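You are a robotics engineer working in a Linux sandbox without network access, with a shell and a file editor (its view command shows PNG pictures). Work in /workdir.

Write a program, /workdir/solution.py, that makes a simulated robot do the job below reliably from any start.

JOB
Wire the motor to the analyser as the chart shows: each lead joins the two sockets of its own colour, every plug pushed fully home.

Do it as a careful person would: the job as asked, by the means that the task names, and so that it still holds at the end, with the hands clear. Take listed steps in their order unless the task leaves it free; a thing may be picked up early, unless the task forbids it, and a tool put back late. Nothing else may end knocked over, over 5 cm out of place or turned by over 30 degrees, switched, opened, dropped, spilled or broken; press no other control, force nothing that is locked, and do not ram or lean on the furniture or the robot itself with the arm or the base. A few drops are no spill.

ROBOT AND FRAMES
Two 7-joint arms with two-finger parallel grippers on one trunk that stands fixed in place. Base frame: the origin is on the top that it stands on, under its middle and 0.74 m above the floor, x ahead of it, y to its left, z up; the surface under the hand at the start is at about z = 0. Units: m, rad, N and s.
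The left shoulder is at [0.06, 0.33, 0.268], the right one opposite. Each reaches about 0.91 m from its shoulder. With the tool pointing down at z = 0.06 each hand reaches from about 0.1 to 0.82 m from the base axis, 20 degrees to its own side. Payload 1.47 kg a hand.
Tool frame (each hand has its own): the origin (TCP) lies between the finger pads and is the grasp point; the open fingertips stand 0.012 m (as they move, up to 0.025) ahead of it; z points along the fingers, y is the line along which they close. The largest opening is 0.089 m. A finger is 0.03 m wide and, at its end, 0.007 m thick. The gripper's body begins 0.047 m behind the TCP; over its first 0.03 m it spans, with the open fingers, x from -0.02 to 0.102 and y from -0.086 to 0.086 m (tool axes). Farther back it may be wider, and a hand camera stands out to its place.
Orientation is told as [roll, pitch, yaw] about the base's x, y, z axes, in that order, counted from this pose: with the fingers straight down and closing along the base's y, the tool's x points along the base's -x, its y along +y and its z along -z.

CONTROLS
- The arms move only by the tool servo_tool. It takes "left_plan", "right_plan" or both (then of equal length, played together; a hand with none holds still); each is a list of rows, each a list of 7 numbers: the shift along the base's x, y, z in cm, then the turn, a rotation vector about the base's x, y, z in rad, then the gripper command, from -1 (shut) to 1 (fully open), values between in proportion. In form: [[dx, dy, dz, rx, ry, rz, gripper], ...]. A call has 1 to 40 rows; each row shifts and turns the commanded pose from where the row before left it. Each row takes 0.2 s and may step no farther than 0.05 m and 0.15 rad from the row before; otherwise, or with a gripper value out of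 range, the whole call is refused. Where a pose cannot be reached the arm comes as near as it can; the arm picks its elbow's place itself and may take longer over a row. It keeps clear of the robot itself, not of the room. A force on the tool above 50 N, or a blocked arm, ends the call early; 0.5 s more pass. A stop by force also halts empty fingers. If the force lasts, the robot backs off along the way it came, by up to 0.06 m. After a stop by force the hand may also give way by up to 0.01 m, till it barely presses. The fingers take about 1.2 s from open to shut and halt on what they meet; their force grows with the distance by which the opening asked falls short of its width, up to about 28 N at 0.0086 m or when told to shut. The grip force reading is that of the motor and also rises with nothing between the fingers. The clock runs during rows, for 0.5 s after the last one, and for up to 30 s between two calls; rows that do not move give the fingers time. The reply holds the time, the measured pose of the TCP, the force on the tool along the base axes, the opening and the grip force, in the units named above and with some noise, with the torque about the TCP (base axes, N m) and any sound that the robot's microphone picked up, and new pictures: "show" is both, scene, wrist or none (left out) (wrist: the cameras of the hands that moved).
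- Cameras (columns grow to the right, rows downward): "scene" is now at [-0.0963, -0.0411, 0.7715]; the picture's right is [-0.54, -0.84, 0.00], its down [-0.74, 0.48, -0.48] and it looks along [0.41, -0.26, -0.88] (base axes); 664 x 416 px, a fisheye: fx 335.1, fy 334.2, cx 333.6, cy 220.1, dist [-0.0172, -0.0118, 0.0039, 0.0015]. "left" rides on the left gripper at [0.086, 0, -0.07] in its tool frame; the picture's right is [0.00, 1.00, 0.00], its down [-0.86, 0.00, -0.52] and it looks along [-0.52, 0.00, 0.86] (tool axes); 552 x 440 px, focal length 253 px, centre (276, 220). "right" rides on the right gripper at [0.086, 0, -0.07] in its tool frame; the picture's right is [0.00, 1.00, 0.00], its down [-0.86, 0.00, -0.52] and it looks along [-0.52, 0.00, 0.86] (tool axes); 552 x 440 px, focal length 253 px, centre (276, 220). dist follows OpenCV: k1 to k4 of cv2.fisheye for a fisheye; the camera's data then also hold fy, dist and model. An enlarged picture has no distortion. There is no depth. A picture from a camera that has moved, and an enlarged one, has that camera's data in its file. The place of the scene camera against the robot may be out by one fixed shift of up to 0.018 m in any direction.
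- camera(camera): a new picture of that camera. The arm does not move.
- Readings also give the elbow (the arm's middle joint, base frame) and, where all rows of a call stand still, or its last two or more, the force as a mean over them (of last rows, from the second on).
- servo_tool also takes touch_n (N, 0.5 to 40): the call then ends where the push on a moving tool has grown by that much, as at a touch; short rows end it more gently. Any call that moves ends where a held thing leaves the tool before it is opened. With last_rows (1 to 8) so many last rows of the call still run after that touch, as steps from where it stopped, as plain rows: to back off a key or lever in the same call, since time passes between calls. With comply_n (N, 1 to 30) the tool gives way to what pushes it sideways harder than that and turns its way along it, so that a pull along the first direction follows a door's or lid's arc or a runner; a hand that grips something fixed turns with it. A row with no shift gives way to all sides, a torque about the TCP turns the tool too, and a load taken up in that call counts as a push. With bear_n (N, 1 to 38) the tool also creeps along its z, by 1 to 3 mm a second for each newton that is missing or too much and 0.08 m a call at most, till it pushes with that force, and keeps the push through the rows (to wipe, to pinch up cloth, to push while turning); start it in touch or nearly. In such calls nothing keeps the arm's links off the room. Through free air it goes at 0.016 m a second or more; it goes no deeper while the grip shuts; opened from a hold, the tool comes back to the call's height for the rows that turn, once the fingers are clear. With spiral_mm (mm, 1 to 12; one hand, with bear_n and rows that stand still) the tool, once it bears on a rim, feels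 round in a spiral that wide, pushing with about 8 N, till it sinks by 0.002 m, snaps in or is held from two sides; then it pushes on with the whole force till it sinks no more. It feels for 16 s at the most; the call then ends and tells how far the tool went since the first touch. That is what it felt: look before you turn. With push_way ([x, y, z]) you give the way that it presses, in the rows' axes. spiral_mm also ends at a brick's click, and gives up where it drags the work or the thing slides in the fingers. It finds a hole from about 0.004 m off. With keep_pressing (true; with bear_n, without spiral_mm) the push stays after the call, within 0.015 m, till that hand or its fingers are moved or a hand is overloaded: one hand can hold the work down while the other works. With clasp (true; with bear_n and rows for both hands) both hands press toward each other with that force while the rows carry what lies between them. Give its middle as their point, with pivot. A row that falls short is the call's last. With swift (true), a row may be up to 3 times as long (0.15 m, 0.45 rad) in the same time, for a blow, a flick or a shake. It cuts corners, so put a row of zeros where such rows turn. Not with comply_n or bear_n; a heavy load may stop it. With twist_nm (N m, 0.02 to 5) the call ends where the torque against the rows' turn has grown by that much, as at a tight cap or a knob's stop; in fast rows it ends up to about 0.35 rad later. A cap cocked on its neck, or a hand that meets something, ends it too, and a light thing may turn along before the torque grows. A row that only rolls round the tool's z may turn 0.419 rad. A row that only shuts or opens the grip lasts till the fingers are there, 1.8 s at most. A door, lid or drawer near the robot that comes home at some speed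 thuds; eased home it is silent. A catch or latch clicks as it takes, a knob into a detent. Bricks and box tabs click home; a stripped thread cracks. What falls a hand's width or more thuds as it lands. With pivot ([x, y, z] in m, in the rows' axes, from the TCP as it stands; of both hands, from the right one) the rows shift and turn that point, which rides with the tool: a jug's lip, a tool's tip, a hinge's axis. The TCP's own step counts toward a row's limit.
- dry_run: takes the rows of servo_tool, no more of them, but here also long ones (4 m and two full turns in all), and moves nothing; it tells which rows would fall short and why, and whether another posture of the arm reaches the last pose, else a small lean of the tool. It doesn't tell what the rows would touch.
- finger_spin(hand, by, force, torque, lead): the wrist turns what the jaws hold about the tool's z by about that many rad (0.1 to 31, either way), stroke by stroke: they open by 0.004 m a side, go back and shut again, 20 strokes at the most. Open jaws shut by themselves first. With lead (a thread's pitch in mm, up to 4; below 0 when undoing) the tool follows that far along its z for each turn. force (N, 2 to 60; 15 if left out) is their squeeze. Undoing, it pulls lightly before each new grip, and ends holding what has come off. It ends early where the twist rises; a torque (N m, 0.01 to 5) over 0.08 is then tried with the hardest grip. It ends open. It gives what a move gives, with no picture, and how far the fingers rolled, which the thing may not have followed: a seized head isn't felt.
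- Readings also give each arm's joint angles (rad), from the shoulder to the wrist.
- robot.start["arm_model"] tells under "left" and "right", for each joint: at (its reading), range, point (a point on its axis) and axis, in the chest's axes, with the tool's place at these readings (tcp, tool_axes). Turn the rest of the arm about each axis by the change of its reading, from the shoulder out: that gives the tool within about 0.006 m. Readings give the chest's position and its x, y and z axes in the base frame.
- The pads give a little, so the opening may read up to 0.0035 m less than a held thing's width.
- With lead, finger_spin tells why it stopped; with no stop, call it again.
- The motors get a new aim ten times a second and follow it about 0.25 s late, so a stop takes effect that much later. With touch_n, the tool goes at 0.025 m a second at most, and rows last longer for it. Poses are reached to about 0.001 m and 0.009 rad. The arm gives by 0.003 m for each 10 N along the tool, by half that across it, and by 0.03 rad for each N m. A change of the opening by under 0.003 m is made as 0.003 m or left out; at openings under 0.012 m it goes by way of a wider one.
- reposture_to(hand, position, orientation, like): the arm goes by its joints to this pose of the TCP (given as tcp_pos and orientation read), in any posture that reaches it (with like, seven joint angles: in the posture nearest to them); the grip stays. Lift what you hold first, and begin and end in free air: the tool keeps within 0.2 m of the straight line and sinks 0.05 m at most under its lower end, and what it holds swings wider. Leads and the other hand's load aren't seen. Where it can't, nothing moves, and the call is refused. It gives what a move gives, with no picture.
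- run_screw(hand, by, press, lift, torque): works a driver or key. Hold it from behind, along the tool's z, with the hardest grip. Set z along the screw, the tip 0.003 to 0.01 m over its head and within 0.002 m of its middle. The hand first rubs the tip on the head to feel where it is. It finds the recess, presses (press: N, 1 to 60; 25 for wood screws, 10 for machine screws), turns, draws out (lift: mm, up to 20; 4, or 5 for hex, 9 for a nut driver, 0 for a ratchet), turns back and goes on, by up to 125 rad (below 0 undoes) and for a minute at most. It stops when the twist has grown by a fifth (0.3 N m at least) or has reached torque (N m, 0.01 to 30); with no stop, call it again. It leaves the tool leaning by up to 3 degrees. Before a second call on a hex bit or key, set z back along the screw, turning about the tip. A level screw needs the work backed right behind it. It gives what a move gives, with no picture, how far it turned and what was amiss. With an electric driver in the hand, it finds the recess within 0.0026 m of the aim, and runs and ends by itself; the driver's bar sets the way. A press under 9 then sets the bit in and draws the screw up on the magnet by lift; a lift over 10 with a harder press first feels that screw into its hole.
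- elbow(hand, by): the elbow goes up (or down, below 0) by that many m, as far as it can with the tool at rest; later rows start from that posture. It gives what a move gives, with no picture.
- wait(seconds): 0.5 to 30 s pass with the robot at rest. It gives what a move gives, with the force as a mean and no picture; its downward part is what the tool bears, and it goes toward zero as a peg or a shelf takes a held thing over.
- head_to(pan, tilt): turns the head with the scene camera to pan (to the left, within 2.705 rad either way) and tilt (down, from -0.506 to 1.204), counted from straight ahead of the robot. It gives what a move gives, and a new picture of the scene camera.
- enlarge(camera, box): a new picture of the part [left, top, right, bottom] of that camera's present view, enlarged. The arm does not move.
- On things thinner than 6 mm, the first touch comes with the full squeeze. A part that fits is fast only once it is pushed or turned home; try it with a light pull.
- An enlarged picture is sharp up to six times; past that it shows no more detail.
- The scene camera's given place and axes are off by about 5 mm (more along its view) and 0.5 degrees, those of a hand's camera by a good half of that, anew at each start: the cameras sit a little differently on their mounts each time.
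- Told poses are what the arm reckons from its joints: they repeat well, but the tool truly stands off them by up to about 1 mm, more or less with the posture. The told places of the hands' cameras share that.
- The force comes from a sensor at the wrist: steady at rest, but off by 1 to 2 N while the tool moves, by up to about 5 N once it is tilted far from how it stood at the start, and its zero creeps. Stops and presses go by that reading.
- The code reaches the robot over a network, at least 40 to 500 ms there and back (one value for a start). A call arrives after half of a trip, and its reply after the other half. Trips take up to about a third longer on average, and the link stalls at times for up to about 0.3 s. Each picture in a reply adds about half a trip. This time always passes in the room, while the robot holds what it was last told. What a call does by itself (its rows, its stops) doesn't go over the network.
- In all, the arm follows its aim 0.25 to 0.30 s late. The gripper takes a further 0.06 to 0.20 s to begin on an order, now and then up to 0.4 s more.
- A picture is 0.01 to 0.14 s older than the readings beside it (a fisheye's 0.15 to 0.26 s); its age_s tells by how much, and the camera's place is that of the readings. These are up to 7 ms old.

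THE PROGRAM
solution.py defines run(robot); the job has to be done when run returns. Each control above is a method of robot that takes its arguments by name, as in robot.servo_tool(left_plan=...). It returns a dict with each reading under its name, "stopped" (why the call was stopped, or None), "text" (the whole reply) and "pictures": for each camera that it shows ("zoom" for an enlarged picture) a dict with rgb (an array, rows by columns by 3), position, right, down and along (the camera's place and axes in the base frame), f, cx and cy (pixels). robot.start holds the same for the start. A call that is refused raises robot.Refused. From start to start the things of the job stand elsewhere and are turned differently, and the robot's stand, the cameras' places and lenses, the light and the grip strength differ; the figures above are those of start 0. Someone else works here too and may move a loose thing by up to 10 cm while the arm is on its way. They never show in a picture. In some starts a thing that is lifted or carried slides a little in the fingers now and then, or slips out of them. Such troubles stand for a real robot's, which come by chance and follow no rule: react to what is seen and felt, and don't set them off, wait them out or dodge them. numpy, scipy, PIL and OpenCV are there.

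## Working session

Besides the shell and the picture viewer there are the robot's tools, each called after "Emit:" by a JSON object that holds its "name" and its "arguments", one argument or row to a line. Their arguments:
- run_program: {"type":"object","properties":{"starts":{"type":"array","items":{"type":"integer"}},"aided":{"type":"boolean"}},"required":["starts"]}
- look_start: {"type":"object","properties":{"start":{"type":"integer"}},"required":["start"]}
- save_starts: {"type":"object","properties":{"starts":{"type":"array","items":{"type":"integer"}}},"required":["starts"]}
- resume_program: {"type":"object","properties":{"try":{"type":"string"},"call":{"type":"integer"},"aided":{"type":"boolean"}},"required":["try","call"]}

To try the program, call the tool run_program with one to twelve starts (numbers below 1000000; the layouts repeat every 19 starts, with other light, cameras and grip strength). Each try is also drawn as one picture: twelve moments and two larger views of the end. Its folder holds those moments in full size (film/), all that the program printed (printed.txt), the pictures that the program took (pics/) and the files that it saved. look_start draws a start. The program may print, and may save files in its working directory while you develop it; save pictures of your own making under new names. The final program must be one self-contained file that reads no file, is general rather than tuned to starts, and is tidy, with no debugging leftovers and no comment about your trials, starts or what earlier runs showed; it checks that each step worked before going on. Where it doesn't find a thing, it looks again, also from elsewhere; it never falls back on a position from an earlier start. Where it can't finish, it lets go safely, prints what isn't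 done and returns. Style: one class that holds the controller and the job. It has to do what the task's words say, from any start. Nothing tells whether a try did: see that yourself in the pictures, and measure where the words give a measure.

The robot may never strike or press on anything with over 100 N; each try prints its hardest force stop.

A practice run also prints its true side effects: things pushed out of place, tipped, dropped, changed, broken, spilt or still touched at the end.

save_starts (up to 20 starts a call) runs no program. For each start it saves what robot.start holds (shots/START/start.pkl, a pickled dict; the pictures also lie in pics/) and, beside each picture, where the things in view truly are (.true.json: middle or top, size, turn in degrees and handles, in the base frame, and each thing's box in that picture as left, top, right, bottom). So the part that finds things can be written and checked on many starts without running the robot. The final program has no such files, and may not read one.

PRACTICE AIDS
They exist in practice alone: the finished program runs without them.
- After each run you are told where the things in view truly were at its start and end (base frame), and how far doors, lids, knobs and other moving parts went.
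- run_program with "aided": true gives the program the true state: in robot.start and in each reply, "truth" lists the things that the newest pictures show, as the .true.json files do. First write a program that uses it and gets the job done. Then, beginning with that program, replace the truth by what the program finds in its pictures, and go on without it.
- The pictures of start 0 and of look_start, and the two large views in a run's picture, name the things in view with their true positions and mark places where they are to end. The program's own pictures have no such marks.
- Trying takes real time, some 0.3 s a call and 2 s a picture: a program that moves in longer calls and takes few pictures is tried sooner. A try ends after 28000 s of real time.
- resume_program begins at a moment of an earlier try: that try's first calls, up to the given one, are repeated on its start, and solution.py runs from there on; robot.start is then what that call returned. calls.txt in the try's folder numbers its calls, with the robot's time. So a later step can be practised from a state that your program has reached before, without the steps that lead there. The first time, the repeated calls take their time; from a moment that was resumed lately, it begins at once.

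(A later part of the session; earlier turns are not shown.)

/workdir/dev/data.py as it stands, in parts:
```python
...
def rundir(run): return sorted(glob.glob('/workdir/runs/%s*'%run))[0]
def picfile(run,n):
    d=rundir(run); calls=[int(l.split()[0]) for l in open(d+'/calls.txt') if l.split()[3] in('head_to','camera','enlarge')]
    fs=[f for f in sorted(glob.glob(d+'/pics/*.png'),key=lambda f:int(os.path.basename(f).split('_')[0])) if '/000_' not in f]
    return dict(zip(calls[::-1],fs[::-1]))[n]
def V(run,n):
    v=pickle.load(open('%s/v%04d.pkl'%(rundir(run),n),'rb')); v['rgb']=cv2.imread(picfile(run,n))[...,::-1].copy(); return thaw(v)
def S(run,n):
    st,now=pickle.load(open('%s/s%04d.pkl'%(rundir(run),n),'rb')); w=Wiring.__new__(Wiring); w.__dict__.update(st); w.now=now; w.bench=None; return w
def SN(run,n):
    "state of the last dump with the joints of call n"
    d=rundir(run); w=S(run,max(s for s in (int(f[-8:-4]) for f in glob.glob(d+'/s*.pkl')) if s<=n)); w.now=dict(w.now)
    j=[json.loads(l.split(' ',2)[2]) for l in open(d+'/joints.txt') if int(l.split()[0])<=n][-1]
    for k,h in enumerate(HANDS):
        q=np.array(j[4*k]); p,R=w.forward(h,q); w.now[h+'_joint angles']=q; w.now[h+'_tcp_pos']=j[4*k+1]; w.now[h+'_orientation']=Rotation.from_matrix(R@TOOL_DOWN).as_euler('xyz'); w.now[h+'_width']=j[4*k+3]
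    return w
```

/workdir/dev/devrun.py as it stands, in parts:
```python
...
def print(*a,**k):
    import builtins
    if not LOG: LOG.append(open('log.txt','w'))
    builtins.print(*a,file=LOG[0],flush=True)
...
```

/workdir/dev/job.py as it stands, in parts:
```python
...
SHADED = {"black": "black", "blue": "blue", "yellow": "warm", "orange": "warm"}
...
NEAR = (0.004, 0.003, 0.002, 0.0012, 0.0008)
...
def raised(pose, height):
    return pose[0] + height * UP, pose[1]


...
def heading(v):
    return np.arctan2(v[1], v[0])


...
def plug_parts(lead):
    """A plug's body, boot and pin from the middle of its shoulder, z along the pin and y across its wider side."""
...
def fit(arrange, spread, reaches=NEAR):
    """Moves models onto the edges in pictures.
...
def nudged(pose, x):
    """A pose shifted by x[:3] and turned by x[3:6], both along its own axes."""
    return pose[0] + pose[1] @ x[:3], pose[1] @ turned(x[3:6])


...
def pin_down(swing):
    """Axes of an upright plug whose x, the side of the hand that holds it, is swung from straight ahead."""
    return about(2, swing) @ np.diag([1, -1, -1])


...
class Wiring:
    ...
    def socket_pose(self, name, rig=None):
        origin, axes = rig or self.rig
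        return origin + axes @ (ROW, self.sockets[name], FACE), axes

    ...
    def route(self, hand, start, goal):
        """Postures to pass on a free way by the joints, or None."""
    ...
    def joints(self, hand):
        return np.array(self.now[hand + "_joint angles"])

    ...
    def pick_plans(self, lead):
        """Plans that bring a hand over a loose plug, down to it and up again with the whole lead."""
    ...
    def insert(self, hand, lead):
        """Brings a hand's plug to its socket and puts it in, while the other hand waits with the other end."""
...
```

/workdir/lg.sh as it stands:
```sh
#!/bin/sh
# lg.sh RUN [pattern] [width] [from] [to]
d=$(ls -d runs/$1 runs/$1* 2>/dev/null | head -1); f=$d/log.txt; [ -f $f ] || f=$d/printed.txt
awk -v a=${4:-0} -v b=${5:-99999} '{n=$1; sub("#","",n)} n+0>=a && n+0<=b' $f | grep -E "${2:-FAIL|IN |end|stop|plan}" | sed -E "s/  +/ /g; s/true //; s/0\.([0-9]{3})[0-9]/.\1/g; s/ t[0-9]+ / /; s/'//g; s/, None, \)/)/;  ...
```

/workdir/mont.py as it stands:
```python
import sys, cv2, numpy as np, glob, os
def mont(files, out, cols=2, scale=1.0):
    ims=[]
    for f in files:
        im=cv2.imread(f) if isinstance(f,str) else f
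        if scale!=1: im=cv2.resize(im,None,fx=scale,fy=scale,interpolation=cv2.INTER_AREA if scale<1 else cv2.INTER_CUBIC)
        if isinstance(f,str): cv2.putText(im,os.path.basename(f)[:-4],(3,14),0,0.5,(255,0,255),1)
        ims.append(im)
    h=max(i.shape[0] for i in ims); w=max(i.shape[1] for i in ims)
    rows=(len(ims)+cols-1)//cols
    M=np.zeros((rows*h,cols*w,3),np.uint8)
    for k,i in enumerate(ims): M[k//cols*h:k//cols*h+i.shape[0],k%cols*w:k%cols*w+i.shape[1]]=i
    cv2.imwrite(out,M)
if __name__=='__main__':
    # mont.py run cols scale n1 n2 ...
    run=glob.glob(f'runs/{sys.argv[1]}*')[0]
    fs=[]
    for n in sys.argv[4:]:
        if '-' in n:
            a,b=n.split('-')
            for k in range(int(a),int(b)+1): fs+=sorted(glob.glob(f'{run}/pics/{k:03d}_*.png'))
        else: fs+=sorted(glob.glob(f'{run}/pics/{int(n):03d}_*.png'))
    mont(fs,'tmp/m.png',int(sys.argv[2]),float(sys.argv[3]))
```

View /workdir/tmp/m.png

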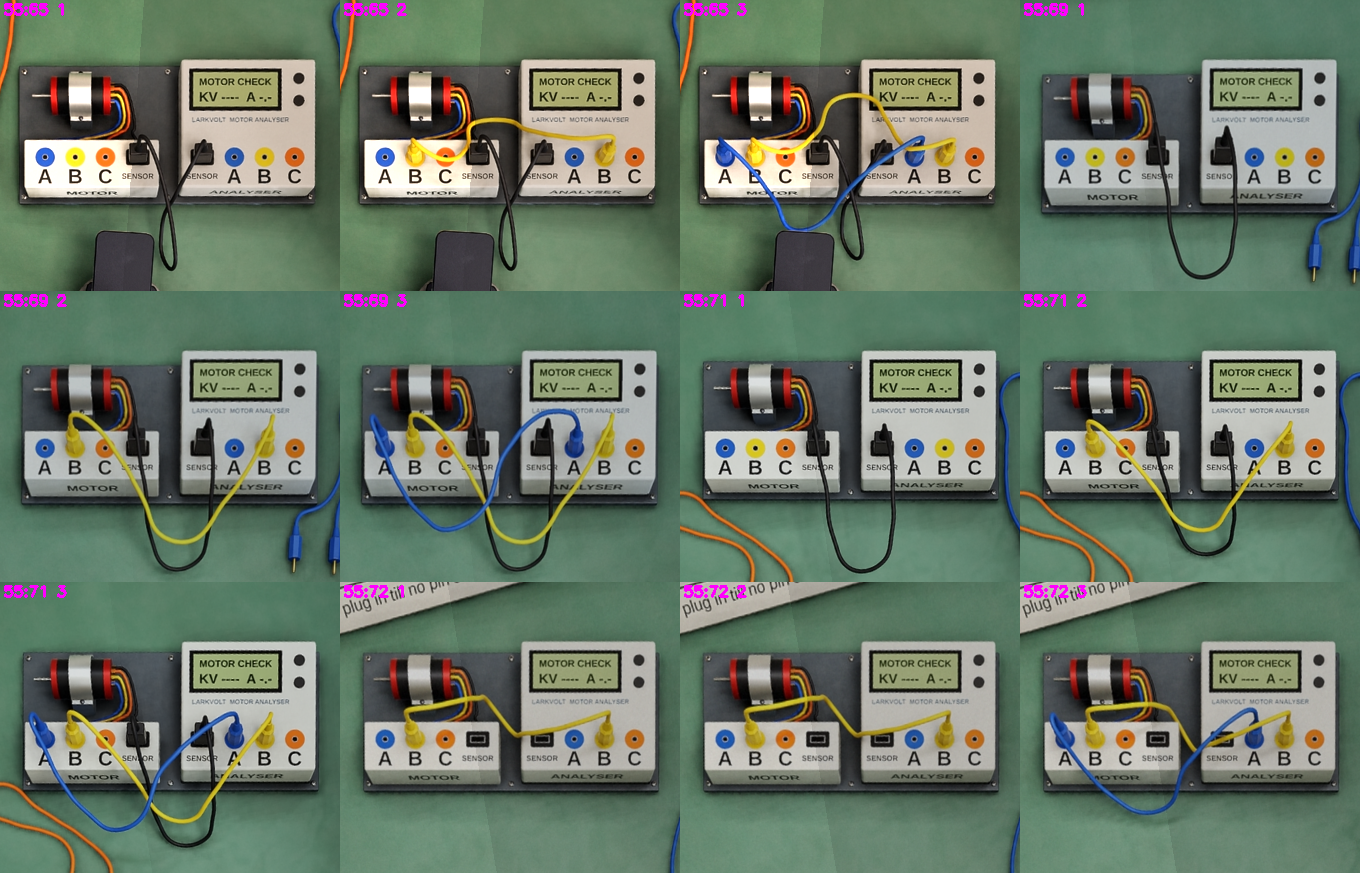

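```bash
cd /workdir; cat dev/data.py dev/ed.py dev/off.py; cat dev/fake.py; ./lg.sh 055_start71 "." 200 340 420
```

```text
import sys,pickle,json,time,types,glob,os; sys.path[:0]=['/workdir/dev','/workdir']
from job import *
import job
from mont import mont
np.set_printoptions(precision=4,suppress=True,linewidth=200)
def W(s=0): return Wiring(types.SimpleNamespace(Refused=KeyError,start=pickle.load(open(f'/workdir/shots/{s%19}/start.pkl','rb'))))
def truth(s): return json.load(open(f'/workdir/shots/{s%19}/pics/000_scene.true.json'))['things']
def load(f,cam='scene'):
    p=json.load(open(f[:-4]+'.json')); p={k:(np.array(v) if isinstance(v,list) else v) for k,v in p.items()}
    p['rgb']=cv2.imread(f)[...,::-1].copy()
    v=dict(p,camera=cam,axes=np.column_stack([p['right'],p['down'],p['along']]),image=np.float32(p['rgb'])/255,mount=np.eye(3))
    if cam!='scene':
        c,s=np.cos(0.5435),np.sin(0.5435)
        v['mount']=v['axes']@np.array([[0,1,0],[-c,0,-s],[-s,0,c]]); v['tcp']=v['position']-v['mount']@CAMERA_PLACE; v['width']=0.03
    return v
def thaw(v): return dict(v,image=levelled(v['rgb']))
def draw(view,items,scale=1,crop=None,reach=None):
    im=cv2.resize(view['rgb'][...,::-1],None,fx=scale,fy=scale,interpolation=cv2.INTER_CUBIC); allp=[]
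    for parts,pose in items:
        pts,n,k=outline(view,parts,pose); uv=project(view,pts@pose[1].T+pose[0])*scale; allp.append(uv)
        for u in uv:
            if np.abs(u).max()<1e4: cv2.circle(im,(int(u[0]),int(u[1])),1,(255,0,255),-1)
        if reach:
            _,_,f,st,_=edges(view,parts,pose,reach)
            for u,a in zip(f*scale,st):
                if a>0.3: cv2.circle(im,(int(u[0]),int(u[1])),1,(255,255,0),-1)
    if crop:
        c=np.vstack(allp).mean(0); im=cv2.getRectSubPix(im,(crop,crop),(float(c[0]),float(c[1])))
    return im
def why(w,hand,q,floor=0.0):
    "name of the tightest constraint for one posture"
    b=w.balls(hand,q); mv=BALL_LINK>=2; c=b[mv]; r=(BALL_RADIUS+BALL_MARGIN)[mv]; L=BALL_LINK[mv]; out={}
    names=['post']*3+['wall']*(len(w.room)-4)+['chart']+['rig']*3+['plug']*18
    for n,bx in zip(names,w.obstacles()):
        g=box_gap(c,[bx])-r; out['%s%d'%(n,L[g.argmin()])]=min(g.min(),out.get('%s%d'%(n,L[g.argmin()]),1))
    o=HANDS[hand=='left']; ob=w.balls(o,w.joints(o)); out['arm']=(np.linalg.norm(c[:,None]-ob,axis=-1)-BALL_RADIUS-0.02-r[:,None]).min()
    g=c[:,2]-r; out['table%d'%L[g.argmin()]]=g.min()
    i,j=SELF_PAIRS; out['self']=(np.linalg.norm(b[i]-b[j],axis=-1)-BALL_RADIUS[i]-BALL_RADIUS[j]-0.01).min()
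    lo,hi=w.limits[hand].T; e=np.minimum(q-lo,hi-q); out['q%d'%(e.argmin()+1)]=0.15*(e.min()-0.04)
    k=min(out,key=out.get); return k,out[k]
def whyway(w,hand,q,poses):
    worst=(why(w,hand,q),0); S=steps(poses,0.035,0.2)
    for n,(p,R) in enumerate(S):
        a=w.follow(hand,q,p,R); c=why(w,hand,a); sm=0.2*(0.55-np.abs(a-q).max()); q=a
        if sm<c[1]: c=('jump',sm)
        if c[1]<worst[0][1]: worst=(c,(n+1)/len(S))
        if c[1]<-0.03: break
    return '%s:%.0f@%.1f'%(worst[0][0],worst[0][1]*1000,worst[1])
def rundir(run): return sorted(glob.glob('/workdir/runs/%s*'%run))[0]
def picfile(run,n):
    d=rundir(run); calls=[int(l.split()[0]) for l in open(d+'/calls.txt') if l.split()[3] in('head_to','camera','enlarge')]
    fs=[f for f in sorted(glob.glob(d+'/pics/*.png'),key=lambda f:int(os.path.basename(f).split('_')[0])) if '/000_' not in f]
    return dict(zip(calls[::-1],fs[::-1]))[n]
def V(run,n):
    v=pickle.load(open('%s/v%04d.pkl'%(rundir(run),n),'rb')); v['rgb']=cv2.imread(picfile(run,n))[...,::-1].copy(); return thaw(v)
def S(run,n):
    st,now=pickle.load(open('%s/s%04d.pkl'%(rundir(run),n),'rb')); w=Wiring.__new__(Wiring); w.__dict__.update(st); w.now=now; w.bench=None; return w
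def SN(run,n):
    "state of the last dump with the joints of call n"
    d=rundir(run); w=S(run,max(s for s in (int(f[-8:-4]) for f in glob.glob(d+'/s*.pkl')) if s<=n)); w.now=dict(w.now)
    j=[json.loads(l.split(' ',2)[2]) for l in open(d+'/joints.txt') if int(l.split()[0])<=n][-1]
    for k,h in enumerate(HANDS):
        q=np.array(j[4*k]); p,R=w.forward(h,q); w.now[h+'_joint angles']=q; w.now[h+'_tcp_pos']=j[4*k+1]; w.now[h+'_orientation']=Rotation.from_matrix(R@TOOL_DOWN).as_euler('xyz'); w.now[h+'_width']=j[4*k+3]
    return w
def sub(p,*pairs):
    p='/workdir/dev/parts/'+p.replace('.py','')+'.py' if not p.startswith('dev') else '/workdir/'+p
    s=open(p).read()
    for a,b in pairs:
        if isinstance(a,tuple):
            i=s.index(a[0]); j=s.index(a[1],i) if a[1] else len(s); s=s[:i]+b+s[j:]
        else:
            assert s.count(a)==1,(p,a,s.count(a)); s=s.replace(a,b)
    open(p,'w').write(s)
import sys; sys.path.insert(0,'/workdir/dev')
from data import *
def setup(s):
    w=W(s); T=truth(s)
    rig=[t for t in T if t['name']=='motor test rig'][0]; ch=[t for t in T if t['name']=='wiring chart'][0]
    w.rig=(np.array(rig['centre'])*[1,1,0],about(2,np.radians(rig['yaw']+90)))
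    A=about(2,np.radians(ch['yaw']+90)); foot=np.array(ch['centre'])*[1,1,0]-A[:,0]*0.0965
    w.room=w.room[:3]+[box((-1,0.53,-1),(2,2,2)),box((0.7,-2,-1),(2,2,2)),box((0,-0.21,0),(0.1,0.21,0.283),foot,A@about(1,0.36))]
    w.now=dict(w.now)
    for h in HANDS: put(w,h,PARKED)
    for b in ROUND_SOCKETS:
        w.sockets.update({(l,b):y for l,y in zip(PHASES,ROUND_SOCKETS[b])}); w.sockets['black',b]=FLAT_SOCKETS[b]
    for t in T:
        if 'plug' in t['name']:
            lead=t['name'].split()[0].replace('sensor','black'); a=np.radians(t['yaw']+90); d=np.array([np.cos(a),np.sin(a),0])
            w.loose.setdefault(lead,[]).append(((np.r_[t['centre'][:2],0.0065]+d*(0.0125 if lead=='black' else 0.01),plug_axes(d)),None))
    def travel(h,q):
        if w.route(h,w.joints(h),q) is None: raise RuntimeError('no route')
        put(w,h,q)
    w.travel=travel
    return w
def put(w,h,q):
    p,R=w.forward(h,q); w.now[h+'_joint angles']=np.array(q); w.now[h+'_tcp_pos']=p; w.now[h+'_orientation']=Rotation.from_matrix(R@TOOL_DOWN).as_euler('xyz')
"Kinematic stand-in for the robot, to test the planning offline."
import sys,traceback; sys.path.insert(0,'/workdir/dev')
from off import *
class Robot:
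    Refused=KeyError
    def __init__(s,w): s.w=w; s.n=0; s.far=0; s.big=0
    def note(s):
        w=s.w
        if all(w.grips.values()):
            a,b=(joined(w.pose(h),w.grips[h].held) for h in HANDS); s.far=max(s.far,np.linalg.norm(a[0]-0.034*a[1][:,2]-b[0]+0.034*b[1][:,2]))
        for h,g in w.grips.items():
            if g and w.lead and (w.lead,BLOCK[OTHER[h]]) in w.plugged:
                a=joined(w.pose(h),g.held); s.far=max(s.far,np.linalg.norm(a[0]-0.034*a[1][:,2]-w.socket_pose((w.lead,BLOCK[OTHER[h]]))[0]-0.034*UP))
    def servo_tool(s,left_plan=None,right_plan=None,**o):
        w=s.w; s.n+=1
        for h,rows in zip(HANDS,(left_plan,right_plan)):
            for r in rows or []:
                p,R=w.pose(h); q=w.follow(h,w.joints(h),p+np.array(r[:3])/100,turned(r[3:6])@R); put(w,h,np.clip(q,*w.limits[h].T)); s.note()
                w.now[h+'_width']=max((r[6]+1)/2*FULL_WIDTH,0.017 if w.lead=='black' else 0.013)
        w.now['stopped']=None; w.now['text']=''; return w.now
    def reposture_to(s,hand,position,orientation,like):
        s.big=max(s.big,np.abs(np.array(like)-s.w.joints(hand))[:6].max()); put(s.w,hand,like); s.n+=1; s.note(); s.w.now['stopped']=None; return s.w.now
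    def wait(s,seconds): return s.w.now
RANGES=[]; FS=1
class Fake(Wiring):
    lead=None
    def zoom(s,*a): return None
    def spot(s,views,lead,guess): return guess
    def search_for(s,lead): pass
    def guesses(s,*a): return [(CATCH_PLACE,np.eye(3))]
    def measure(s,*a,**k):
        h=[h for h in HANDS if s.grips[h]][0]; tool=s.pose(h); g=s.grips[h]
        if not hasattr(g,'off'):
            r=s.rnd; g.off=r.normal(0,0.02,3)*(1,1,0.3)+UP*0.035*(r.random()<0.3); g.R=turned(r.normal(0,0.08 if r.random()<0.7 else 0.3,3)*(1,1,0))@pin_down(r.normal(0,2.0 if g.chances>0 else 0.3))@about(1,-0.38*(g.chances>0))
        Z=about(2,heading(tool[1][:,0]))
        return (free_end(tool,g.held)+Z@g.off,Z@g.R),[0.6,0.6,0.6]
    def turning_range(s,*a): r=super().turning_range(*a); RANGES.append(r); return r
    def close_in(s,hand,lead,plug,tool): return joined(inverse(s.pose(hand)),plug)
    def let_go(s,hand):
        super().let_go(hand); g=s.grips[OTHER[hand]]
        if g: g.__dict__.pop('off',0)
    def enter(s,hand,grip,socket,seat): s.glide(hand,joined(seat,inverse(grip.held)))
    def push_home(s,hand,grip,*a):
        if s.rnd.random()<s.flaky: grip.chances=0; raise RuntimeError('FLAKE')
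    def lay_forward(s,hand,lead):
        n=s.robot.n; super().lay_forward(hand,lead); s.laid=getattr(s,'laid',[])+[round((s.socket_pose((lead,BLOCK[hand]))[0]-s.pose(hand)[0])@s.rig[1][:,0]*100+1) if s.robot.n>n else 0]
    def advance(s,lead): s.lead=lead; super().advance(lead)
    def attempt(s,step,*a):
        try: step(*a); return True
        except RuntimeError as e:
            s.fails.append('%s:%s[%s]%s'%(s.lead[:3],str(e)[:28],' '.join(f.name for f in traceback.extract_tb(e.__traceback__) if 'job.py' in f.filename and f.name not in('advance','glide','carry')),s.__dict__.pop('why',''))); return False
    def glide(s,hand,*poses,**o):
        try: return super().glide(hand,*poses,**o)
        except RuntimeError as e: s.why=' '+hand[0]+' '+whyway(s,hand,s.joints(hand),[s.pose(hand),*poses]); raise
def fake(s,seed=0,flaky=0):
    w=setup(s); del w.travel; w.__class__=Fake; w.robot=Robot(w); w.rnd=np.random.default_rng(seed*100+s); w.fails=[]; w.flaky=flaky; w.now['stopped']=None
    return w
if __name__=='__main__':
    seed=int(sys.argv[1]); flaky=float(sys.argv[2])
    for s in map(int,sys.argv[3:]):
        w=fake(s,seed,flaky); t=time.time()
        for lead in (LEADS[::-1] if seed%2 else LEADS):
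            for k in range(3):
                if w.open_sockets(lead) and w.setbacks[lead]<6:
                    for h in HANDS: w.attempt(w.park,h)
                    job.MOST_SETBACKS=6; w.wire(lead)
            w.loose[lead]=[]
        print(s,'in',len(w.plugged),'calls',w.robot.n,'far %.3f big %.1f'%(w.robot.far,w.robot.big),'%.0fs'%(time.time()-t),w.laid)
        for f in dict.fromkeys(w.fails):
            if 'FLAKE' not in f: print('    ',w.fails.count(f),f,flush=True)
#340 press 18 True z0 80.6 0.0,0,3 0.0,-1,7 -0.2:-1,-2,13 -0.6:-2,-0,15 -3.2:-1,1,8 -3.2,3,0
#341 IN (yellow, analyser) | err [ 0. 1. -1.] yaw33 tilt89
#349 == yellow
#359 look [-9.6 -0.4 41.8] b33.7 err [ -0.3 0.5 -11.1] yaw36 tilt89 z4.9 way [11.8 -3.7] blind [1.1 0.5] [0.13 0.16 0.89 0.96 0.25]
#377 peck [ 0.2 0.1 -12.6]
#378 look [-8.8 3.0 42.6] b31.8 err [ -1.2 -2.5 -11. ] yaw35 tilt88 z-10.9 way [-10.6 3.5] blind [8.3 7.5] [0.14 0.1 0.81 0.77 0.29]
#378 FAIL the pin does not meet the rigs face [advance, insert, enter]
#383 == yellow
#392 look [-9.5 3.1 31.2] b34.7 err [-0.3 -3.4 0.4] yaw36 tilt86 z27.4 way [36.7 -1.8] blind [-1.6 0.3] [0.37 0.43 0.9 0.97 0.3 ]
#398 peck [ 0.2 0.2 -2.5]
#399 look [-9.8 3.2 30.7] b35.6 err [-0.2 -3.3 0. ] yaw35 tilt89 z0.0 way [ 8.7 -0.4] blind [6.7 4.2] [0.28 0.28 0.81 0.75 0.27]
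#411 peck [ 0.2 0.2 -7.9]
#418 press 13 False z0 80.9 0.0:-0,1,4 -0.1:-1,2,6 -0.5:-2,0,8 -1.0:-1,1,10 -1.5:-1,1,13 -1.8:-1,2,14 -1.2,-2,0
```

```bash
cd /workdir; cat fl.py; python3 fl.py 3 0.8 055_start71:359 055_start71:378 055_start71:392; cat slides.py
```

```text
# fl.py cols scale RUN:call ... : the last hand zoom at or before each call
import sys; sys.path.insert(0,'/workdir/dev')
from data import *
ims=[]; k=float(sys.argv[2])
for a in sys.argv[3:]:
    if ':' in a: run,a=a.split(':')
    kind='camera' if a[-1]=='s' else 'enlarge'; n=int(a.rstrip('s'))
    N=[int(l.split()[0]) for l in open(rundir(run)+'/calls.txt') if l.split()[3]==kind]
    n=min(c for c in N if c>=n) if kind=='camera' else max(c for c in N if c<=n)
    im=cv2.imread(picfile(run,n))
    if kind=='camera': im=cv2.resize(im[70:310,190:491],(552,440),interpolation=cv2.INTER_CUBIC)
    elif im.shape[0]>500: im=cv2.resize(im,(440,440),interpolation=cv2.INTER_AREA)
    im=cv2.resize(im,None,fx=k,fy=k,interpolation=cv2.INTER_AREA); cv2.putText(im,run[-2:]+':%d'%n,(3,14),0,0.5,(255,0,255),2); ims.append(im)
mont(ims,'/workdir/tmp/m.png',int(sys.argv[1]),1)
# first looks at sockets: error of the in-hand estimate against the truth
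import sys,re; sys.path.insert(0,'/workdir/dev')
from data import *
from types import SimpleNamespace
def cases():
  for d in sorted(glob.glob('runs/04[89]*')+glob.glob('runs/0[5-9]*')):
    run=d.split('/')[1]; first=False
    if not os.path.exists(d+'/log.txt'): continue
    for l in open(d+'/log.txt'):
        a=l.split()
        if len(a)>3 and a[2]=='==': lead=a[3]; first=True; dump=int(a[0][1:])
        if len(a)>3 and a[2]=='look' and first:
            first=False; n=int(a[0][1:]); v=V(run,n)
            if not v['truth']: continue
            w=SN(run,n); hand=v['camera']; w.pose=lambda h,v=v:(v['tcp'],v['mount'])
            P=joined(w.pose(hand),w.grips[hand].held)
            T=[t for t in v['truth'] if 'plug' in t['name'] and t['name'].startswith(lead.replace('black','sensor'))]
            if T: yield run,n,lead,hand,w,v,min(T,key=lambda t:np.linalg.norm(P[0]-t['centre']))
if __name__=='__main__':
  E=[]
  for run,n,lead,hand,w,v,t in cases():
    g=w.grips[hand]; P0=joined(w.pose(hand),g.held); sl=seen_slide(v,lead,P0)
    ok=w.look_in_hand(hand,lead,g,v,True); P=joined(w.pose(hand),g.held)
    e=(P[0]-P[1][:,2]*(0.0125 if lead=='black' else 0.01)-t['centre'])*1000; E.append((*e,sl[1]))
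    if abs(e[2])>1.8 or not ok or sl[1]<0.4: print(run,n,lead,hand,ok,e.round(1),'slide %.1f clear %.2f'%(sl[0]*1000,sl[1]),'y %.1f'%(g.held[0][1]*1000))
  E=np.array(E); print(len(E),E.mean(0).round(2),E.std(0).round(2))
```

View /workdir/tmp/m.png

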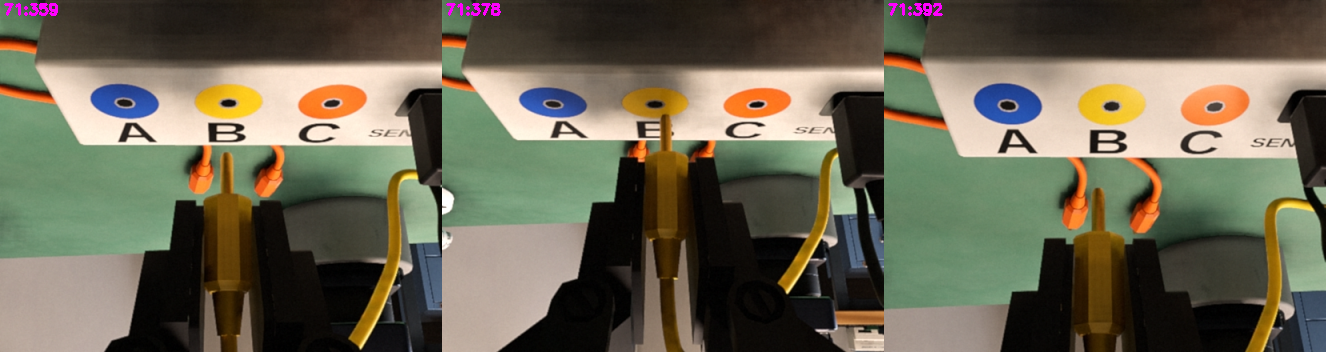

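```bash
cd /workdir; ./lg.sh 055_start71 "." 200 640 680; cat > tmp/t.py <<'E'
import sys; sys.path.insert(0,'/workdir/dev')
from data import *
w=S('055_start71',661) if os.path.exists(rundir('055_start71')+'/s0661.pkl') else SN('055_start71',662)
print([ps[0][0] for ps in w.loose['orange']])
t=time.time()
for p in islice(w.pick_plans('orange'),12):
    r=w.route(p.hand,w.joints(p.hand),p.start)
    print(p.hand,p.manner,p.plug[0],p.start.round(2),'%.4f'%p.room,r and len(r),'%.1f'%(time.time()-t))
E
python3 tmp/t.py
```

```text
 #646 [heard: snap]
#647 press 30 True z0 84.1 0.0:-0,0,3 -0.1:-1,1,6 -0.2:-2,1,9 -0.2:-1,0,11 -0.7:-1,1,13 -1.3:-2,1,16 -1.8:-3,2,19 -2.1:-2,2,20 -2.5:-2,1,22 -3.5:-3,1,24 -7.7:-0,-1,14 -7.6,-4,-0
#648 IN (blue, motor) | err [-2. 1.5 0. ] yaw-31 tilt89
#656 == 
#658 stock bla0 yel0 blu0 ora2 0.3s
#661 == orange
#663 FAIL no free way for the arm [advance, pick_up, travel]
#665 == 
#667 stock bla0 yel0 blu0 ora2 0.3s
#670 == orange
#672 FAIL no free way for the arm [advance, pick_up, travel]
#674 == 
#676 stock bla0 yel0 blu0 ora2 0.3s
#679 == orange
[array([0.1   , 0.0949, 0.0075]), array([0.088 , 0.0547, 0.0062])]
left (3.141592653589793, 0, 0.032) [0.1    0.0949 0.0075] [-2.64  1.08 -2.45  2.74  0.61  1.4  -2.69] 0.0075 None 0.3
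right (3.141592653589793, 0, 0.032) [0.1    0.0949 0.0075] [ 1.02 -0.13  0.42  2.26  0.06  1.01 -1.44] 0.0081 1 0.3
left (0, 0, 0.032) [0.1    0.0949 0.0075] [-2.66  1.09 -2.44  2.74  0.62  1.41  0.44] 0.0079 None 0.5
right (0, 0, 0.032) [0.1    0.0949 0.0075] [ 1.08 -0.13  0.35  2.26  0.05  1.01  1.71] 0.0081 1 0.5
left (3.141592653589793, 0, 0.023) [0.1    0.0949 0.0075] [-2.64  1.08 -2.45  2.74  0.61  1.4  -2.69] 0.0075 None 0.7
right (3.141592653589793, 0, 0.023) [0.1    0.0949 0.0075] [ 1.02 -0.13  0.42  2.26  0.06  1.01 -1.44] 0.0081 1 0.7
left (0, 0, 0.023) [0.1    0.0949 0.0075] [-2.66  1.09 -2.44  2.74  0.62  1.41  0.44] 0.0079 None 0.9
right (0, 0, 0.023) [0.1    0.0949 0.0075] [ 1.08 -0.13  0.35  2.26  0.05  1.01  1.71] 0.0081 1 0.9
left (3.141592653589793, 0.35, 0.032) [0.1    0.0949 0.0075] [ 0.7  -0.59  0.35  2.61  0.41  1.41 -2.61] 0.0153 1 1.0
right (3.141592653589793, 0.35, 0.032) [0.1    0.0949 0.0075] [ 1.29 -0.12 -0.03  2.29  0.41  1.02 -1.8 ] 0.0135 1 1.1
left (3.141592653589793, 0.35, 0.032) [0.088  0.0547 0.0062] [-0.41  1.43  2.04  2.46 -0.77  1.66 -1.31] 0.0133 3 1.5
right (3.141592653589793, 0.35, 0.032) [0.088  0.0547 0.0062] [ 1.1  -0.28  0.16  2.44  0.46  1.02 -1.8 ] 0.0103 1 1.6
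```

```bash
cd /workdir; cat > tmp/t.py <<'E'
import sys; sys.path.insert(0,'/workdir/dev')
from data import *
ims=[]
for run in ('055_start65','055_start69'):
  N=[int(l.split()[0]) for l in open(rundir(run)+'/calls.txt') if l.split()[3]=='enlarge']
  for l in open(rundir(run)+'/log.txt'):
    a=l.split()
    if len(a)>3 and a[2]=='IN' and len(ims)<24:
        n=int(a[0][1:]); k=N.index(n)
        for m in N[k:k+3]:
            im=cv2.resize(cv2.imread(picfile(run,m)),None,fx=0.45,fy=0.45,interpolation=cv2.INTER_AREA); cv2.putText(im,run[-2:]+':%d'%m,(3,14),0,0.5,(255,0,255),2); ims.append(im)
mont(ims,'/workdir/tmp/m.png',6,1)
E
python3 tmp/t.py
```

```text
(no output)
```

View /workdir/tmp/m.png

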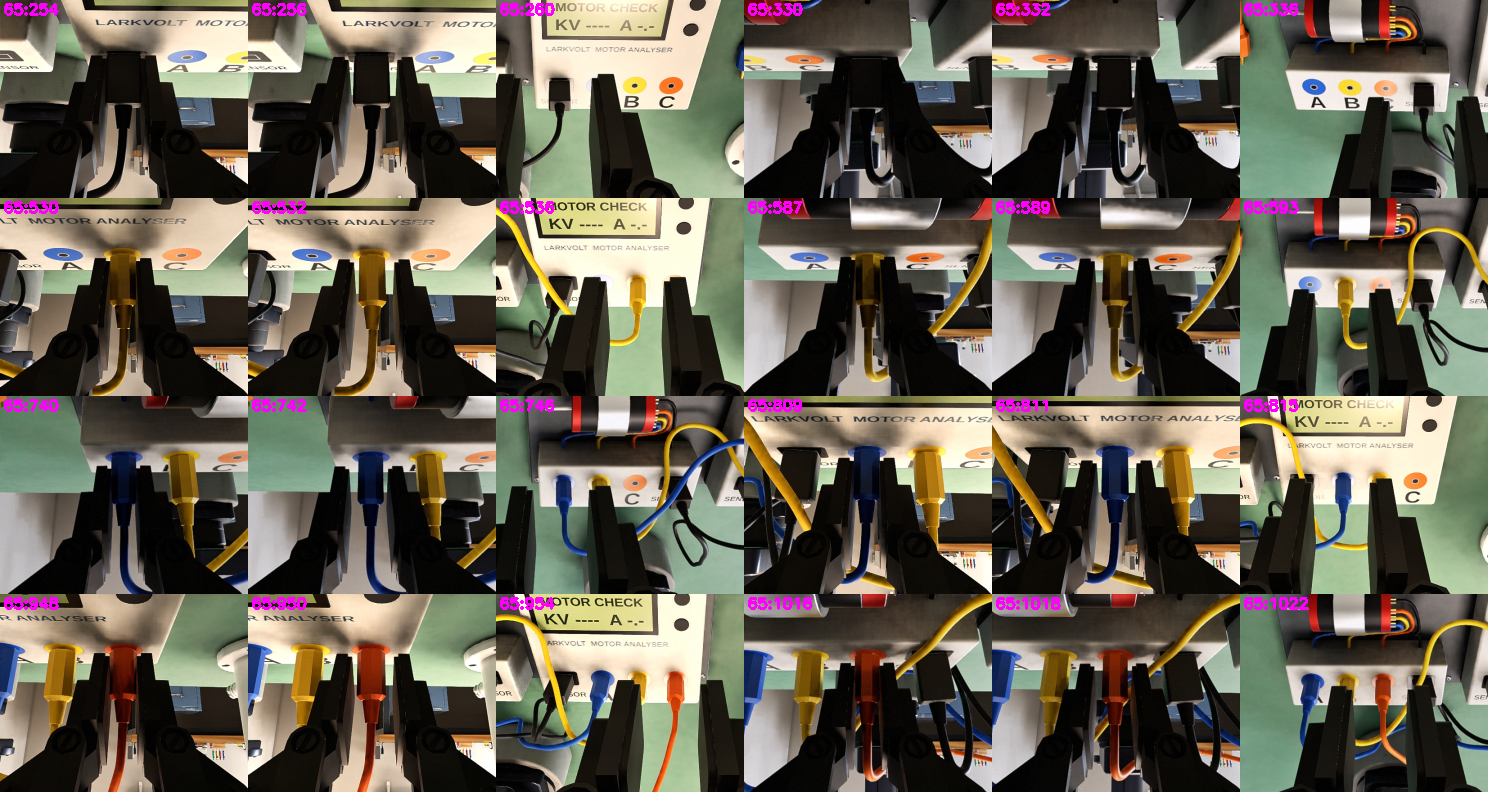

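```bash
cd /workdir; cat > homes.py <<'E'
import sys,re; sys.path.insert(0,'/workdir/dev')
from data import *
def cases(pat):
  for d in sorted(glob.glob('runs/'+pat+'*')):
    run=d.split('/')[1]
    N=[int(l.split()[0]) for l in open(d+'/calls.txt') if l.split()[3]=='enlarge']
    for l in open(d+'/log.txt'):
        a=l.split()
        if len(a)>3 and a[2]=='IN':
            n=int(a[0][1:]); k=N.index(n); sock=tuple(re.findall("'(\w+)'",l)[:2])
            yield run,N[k:k+3],sock,SN(run,n)
def height(w,view,socket,tool,lifts=(0,0.003,0.006)):
    lead=socket[0]; p,R=w.socket_pose(socket)
    seat=p,(R@pin_down(0) if lead=='black' else pin_down(heading(tool[1][:,0])))
    parts=[(c,SHADED[lead]) for c,_ in plug_parts(lead)[:2]]
    out=[]
    for lift in lifts:
        x,(sh,)=fit(lambda x:[(view,parts,nudged(raised(seat,lift),x))],[0.0005,0.001,0.002,0.02,0.02,0.02 if lead=='black' else 0.3],NEAR[2:])
        out.append((sh,(lift-x[2])*1000))
    return out
if __name__=='__main__':
  for run,N,sock,w in cases(sys.argv[1]):
    s=''
    for n in N[1:]:
        v=V(run,n); s+=' | '+' '.join('%.2f:%4.1f'%o for o in height(w,v,sock,(v['tcp'],v['mount'])))
    print(run[-2:],N[1],sock[0][:3],sock[1][:3],s)
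E
python3 homes.py 055
```

```text
65 256 bla ana  | 0.76:-0.6 0.70: 1.0 0.32: 5.5 | 0.73: 1.0 0.71: 1.2 0.36: 4.8
65 332 bla mot  | 0.25:-0.6 0.24: 1.0 0.17: 6.4 | 0.21:-2.1 0.13: 1.5 0.09: 5.0
65 532 yel ana  | 0.06:-1.1 0.65: 1.9 0.05: 6.4 | 0.61: 1.8 0.68: 2.8 0.68: 3.4
65 589 yel mot  | 0.16:-0.7 0.10: 2.7 0.10: 6.0 | 0.01:-0.1 0.02: 3.8 0.01: 6.0
65 742 blu mot  | 0.08:-0.7 0.04: 2.3 0.03: 6.0 | 0.01:-0.1 0.01: 3.2 0.06: 6.5
65 811 blu ana  | 0.18:-1.3 0.12: 1.2 0.05: 6.2 | 0.55: 1.0 0.57: 1.4 0.29: 5.2
65 950 ora ana  | 0.14:-1.1 0.42: 1.2 0.23: 5.3 | 0.50: 0.7 0.66: 1.8 0.47: 3.8
65 1018 ora mot  | 0.12:-0.4 0.10: 2.3 0.10: 5.3 | 0.02:-0.6 0.06: 3.7 0.08: 6.6
69 179 bla ana  | 0.71:-0.8 0.71: 1.2 0.38: 6.8 | 0.63:-1.4 0.57: 1.6 0.31: 5.2
69 237 bla mot  | 0.24:-0.1 0.12: 4.4 0.16: 6.4 | 0.57:-0.4 0.45: 2.2 0.25: 5.3
69 390 yel mot  | 0.24:-0.6 0.16: 3.1 0.14: 6.2 | 0.20:-1.0 0.06: 4.4 0.06: 6.3
69 447 yel ana  | 0.52:-0.6 0.61: 1.6 0.24: 4.7 | 0.56: 1.2 0.69: 2.6 0.61: 3.2
69 587 blu ana  | 0.20:-0.7 0.17: 0.8 0.07: 5.3 | 0.63: 0.6 0.55: 0.9 0.29: 5.3
69 640 blu mot  | 0.07:-0.3 0.05: 2.0 0.06: 6.4 | 0.22:-1.4 0.32: 2.7 0.24: 5.6
69 782 ora mot  | 0.22: 0.0 0.16: 3.1 0.15: 7.4 | 0.17:-0.7 0.04: 3.1 0.06: 6.4
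69 841 ora ana  | 0.59:-0.5 0.55: 1.0 0.25: 4.9 | 0.60: 1.1 0.60: 1.6 0.45: 3.3
71 146 bla ana  | 0.73:-0.4 0.82: 1.1 0.37: 5.4 | 0.66:-1.3 0.62: 2.0 0.33: 5.7
71 198 bla mot  | 0.20:-1.1 0.02: 3.9 0.04: 5.8 | 0.22:-0.0 0.08: 3.0 0.08: 6.6
71 343 yel ana  | 0.22:-1.1 0.24: 1.5 0.08: 5.7 | 0.56: 0.9 0.65: 2.6 0.61: 3.0
71 428 yel mot  | 0.09:-1.4 0.05: 2.8 0.05: 6.4 | 0.07:-0.9 0.08: 3.1 0.04: 6.1
71 580 blu ana  | 0.16:-1.1 0.17: 1.6 0.14: 6.0 | 0.48: 0.8 0.47: 1.2 0.24: 4.5
71 650 blu mot  | 0.03:-1.4 0.01: 3.0 0.00: 6.0 | 0.03: 0.2 0.05: 3.0 0.09: 7.5
72 156 yel ana  | 0.28:-1.0 0.35: 0.4 0.09: 4.2 | 0.52: 1.0 0.54: 1.5 0.33: 4.9
72 224 yel mot  | 0.17:-0.9 0.03: 3.5 0.04: 6.3 | 0.32:-2.4 0.51: 2.7 0.26: 5.7
72 403 blu ana  | 0.11:-1.2 0.10: 1.2 0.02: 5.9 | 0.59: 1.2 0.59: 1.6 0.38: 5.3
72 458 blu mot  | 0.21:-1.0 0.04: 2.2 0.00: 5.8 | 0.36: 0.4 0.43: 2.1 0.17: 5.9
72 633 bla mot  | 0.72:-0.6 0.43: 3.0 0.39: 5.0 | 0.22:-1.0 0.48: 2.6 0.27: 5.5
72 690 bla ana  | 0.40:-0.4 0.24: 1.1 0.07: 5.5 | 0.59:-1.3 0.54: 1.7 0.36: 4.8
72 831 ora ana  | 0.36:-1.2 0.47: 1.2 0.32: 3.6 | 0.63: 1.6 0.63: 2.1 0.45: 4.5
72 881 ora mot  | 0.36:-1.5 0.17: 2.6 0.15: 6.8 | 0.40:-1.8 0.53: 1.7 0.22: 5.6/workdir/homes.py:10: SyntaxWarning: invalid escape sequence '\w'
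  n=int(a[0][1:]); k=N.index(n); sock=tuple(re.findall("'(\w+)'",l)[:2])
```

```bash
cd /workdir; for s in 65 69; do ./lg.sh 054_start$s "IN |FAIL" 130; done; ls runs | tail -12
```

```text
#156 IN (yellow, motor) | err [-0.6 1.5 -1. ] yaw-43 tilt89
#203 IN (yellow, analyser) | err [ 0.2 1. -1. ] yaw-40 tilt89
#365 FAIL the black plug does not go home [advance, insert, push_home]
#415 FAIL the black plug is not seen hanging at the catching place [advance, catch, present]
#508 IN (black, analyser) | err [-0.3 0.9 -0.5] yaw4 tilt89
#610 IN (black, motor) | err [-1. 1.2 -0.5] yaw5 tilt87
#751 IN (blue, analyser) | err [ 0. 1. -1.] yaw46 tilt88
#810 IN (blue, motor) | err [-0.8 1.5 -1. ] yaw52 tilt89
#964 IN (orange, analyser) | err [ 0.4 1.1 -1. ] yaw-16 tilt89
#991 FAIL the pin does not meet the rigs face [advance, insert, enter]
#997 FAIL Val max() iterable argument is empty [advance, insert]
#1133 IN (orange, motor) | err [-0.4 1.6 -1. ] yaw50 tilt89
#1191 IN (orange, analyser) | err [ 0.4 1.1 -1. ] yaw-13 tilt89
#153 IN (yellow, analyser) | err [ 0.7 -1. -0. ] yaw21 tilt89
#185 FAIL the pin does not meet the rigs face [advance, insert, enter]
#232 IN (yellow, motor) | err [ 0.1 0.3 -0. ] yaw40 tilt89
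#375 IN (black, analyser) | err [ 0.1 -0.2 -0.5] yaw-5 tilt87
#536 FAIL the black plug does not go home [advance, insert, push_home]
#627 FAIL the black plug is caught askew [advance, catch]
#688 FAIL the black plug is not seen hanging at the catching place [advance, catch, present]
#733 FAIL the black plug is not seen hanging at the catching place [advance, catch, present]
#775 FAIL the black plug is caught askew [advance, catch]
#841 FAIL the black plug is caught askew [advance, catch]
#1174 FAIL the black plug does not find its socket [advance, insert, enter]
#1243 FAIL the black plug does not go home [advance, insert, push_home]
050_start70
051_start67
052_start64
053_start68
054_start63
054_start65
054_start66
054_start69
055_start65
055_start69
055_start71
055_start72
```

```bash
cd /workdir; ./lg.sh 054_start65 "press|peck|look|IN " 260 545 620;  echo; for r in 055_start65 055_start72; do ./lg.sh $r "press.*True|IN " 200 | sed -E 's/(z0 [0-9.]+).* ([^ ]+ [^ ]+ [^ ]+)$/\1 .. \2/'; done
```

```text
#545 look [-12.8 3.2 26.5] b43.7 err [-3.3 -3. 0.2] yaw6 tilt79 z-0.3 way [6.2 0. ] blind [9.8 4.3] [0.32 0.5 0.5 0.19 0.03]
#553 peck [ 1.7 0.1 -1.9]
#558 press 13 False z0 76.9 0.0,-0,5 -0.1,1,6 -0.2,2,10 -0.3:-0,2,15 1.2,-0,1
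#566 peck [-0.6 0. -2.2]
#567 look [-13.1 3.2 26.2] b46.0 err [-3.4 -2.9 -1.2] yaw6 tilt82 z0.3 way [9. 0.3] blind [7. 4.2] [0.38 0.49 0.68 0.69 0.11]
#577 peck [-0.4 0.5 -2.4]
#583 press 13 False z0 77.1 0.0:-1,0,3 -0.5,1,5 -1.0:-0,2,9 -1.0:-1,1,12 -1.1:-1,1,15 -0.2,-2,2
#590 press 13 False z0 77.6 0.0,0,5 -0.2,0,6 -0.4:-1,-1,8 -0.9:-1,-0,12 -0.9:-2,1,16 0.1,-2,2
#598 press 18 False z0 77.4 0.0,-0,6 -0.2,-0,7 -0.5:-0,1,11 -0.6:-1,2,14 -1.4:-2,0,16 -1.5:-1,1,18 -1.0,-4,-3
#609 press 30 True z0 84.3 0.0:-0,1,3 0.0:-1,-0,5 -0.4:-2,0,8 -0.8:-2,0,10 -1.3:-1,2,14 -1.7:-2,2,16 -5.3,0,7 -5.2,-2,2
#610 IN (black, motor) | err [-1. 1.2 -0.5] yaw5 tilt87

#253 press 18 True z0 79.7 .. -1.3:-1,-1,15 -4.7,0,8 -4.6,2,-0
#254 IN (black, analyser) | err [-0.4 1. -0.5] yaw5 tilt89
#329 press 18 True z0 76.7 .. -0.4:-1,1,15 -3.6:-1,-0,10 -3.6,-3,-0
#330 IN (black, motor) | err [-0.1 1.4 -0.5] yaw186 tilt90
#529 press 30 True z0 84.1 .. -3.4:-2,-2,16 -6.6,-0,8 -6.6,1,0
#530 IN (yellow, analyser) | err [ 0.2 1.2 -2. ] yaw-44 tilt89
#586 press 18 True z0 79.7 .. -1.3:-2,1,18 -5.6:-0,-1,9 -5.6,-3,-1
#587 IN (yellow, motor) | err [-0.7 1.7 0. ] yaw4 tilt88
#739 press 30 True z0 84.4 .. -1.5:-2,1,15 -5.1:-1,-1,8 -5.1,-3,0
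#740 IN (blue, motor) | err [-1. 1.6 -1. ] yaw-39 tilt89
#808 press 30 True z0 84.7 .. -2.8:-3,-2,20 -6.8:-0,-0,12 -6.7,3,0
#809 IN (blue, analyser) | err [-0. 1.1 0. ] yaw-40 tilt89
#947 press 18 True z0 81.6 .. -1.5:-2,-1,15 -4.9:-0,1,8 -4.9,2,0
#948 IN (orange, analyser) | err [-0.6 1.3 -1. ] yaw-20 tilt89
#1015 press 30 True z0 84.4 .. -2.3:-1,1,15 -5.8:-0,-0,8 -5.8,-3,0
#1016 IN (orange, motor) | err [-0.5 1.8 0. ] yaw7 tilt89
#153 press 18 True z0 80.1 .. -0.6:-1,-0,15 -4.4,1,8 -4.3,2,0
#154 IN (yellow, analyser) | err [ 0.9 -1.6 0. ] yaw43 tilt90
#221 press 30 True z0 84.2 .. -2.1:-2,0,14 -5.0:-1,-0,8 -4.9,-2,0
#222 IN (yellow, motor) | err [ 0.6 -0.3 -1. ] yaw37 tilt88
#400 press 30 True z0 83.4 .. -1.7:-2,-1,14 -4.8:-1,0,8 -4.8,3,0
#401 IN (blue, analyser) | err [-0.1 -1. -1. ] yaw214 tilt89
#455 press 18 True z0 79.8 .. -0.5:-1,2,15 -3.5,-1,8 -3.4,-3,-0
#456 IN (blue, motor) | err [ 0.7 -0.7 -1. ] yaw36 tilt88
#630 press 30 True z0 84.1 .. -1.4:-1,1,8 -2.9:-1,1,8 -2.9:-0,-3,-0
#631 IN (black, motor) | err [ 0.1 -0.9 -0.5] yaw-9 tilt88
#687 press 18 True z0 78.6 .. -1.4:-2,-1,17 -5.2:-0,1,10 -5.1,3,-0
#688 IN (black, analyser) | err [ 0.3 -1.5 -0.5] yaw-10 tilt90
#828 press 18 True z0 79.0 .. -0.1:-1,0,12 -3.1:-0,2,8 -3.0,2,-1
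#829 IN (orange, analyser) | err [ 0.9 -1.2 -1. ] yaw260 tilt89
#878 press 18 True z0 81.1 .. -0.1:-2,2,14 -3.8:-0,-0,8 -3.7,-2,-0
#879 IN (orange, motor) | err [0.6 0.1 0. ] yaw35 tilt88
```

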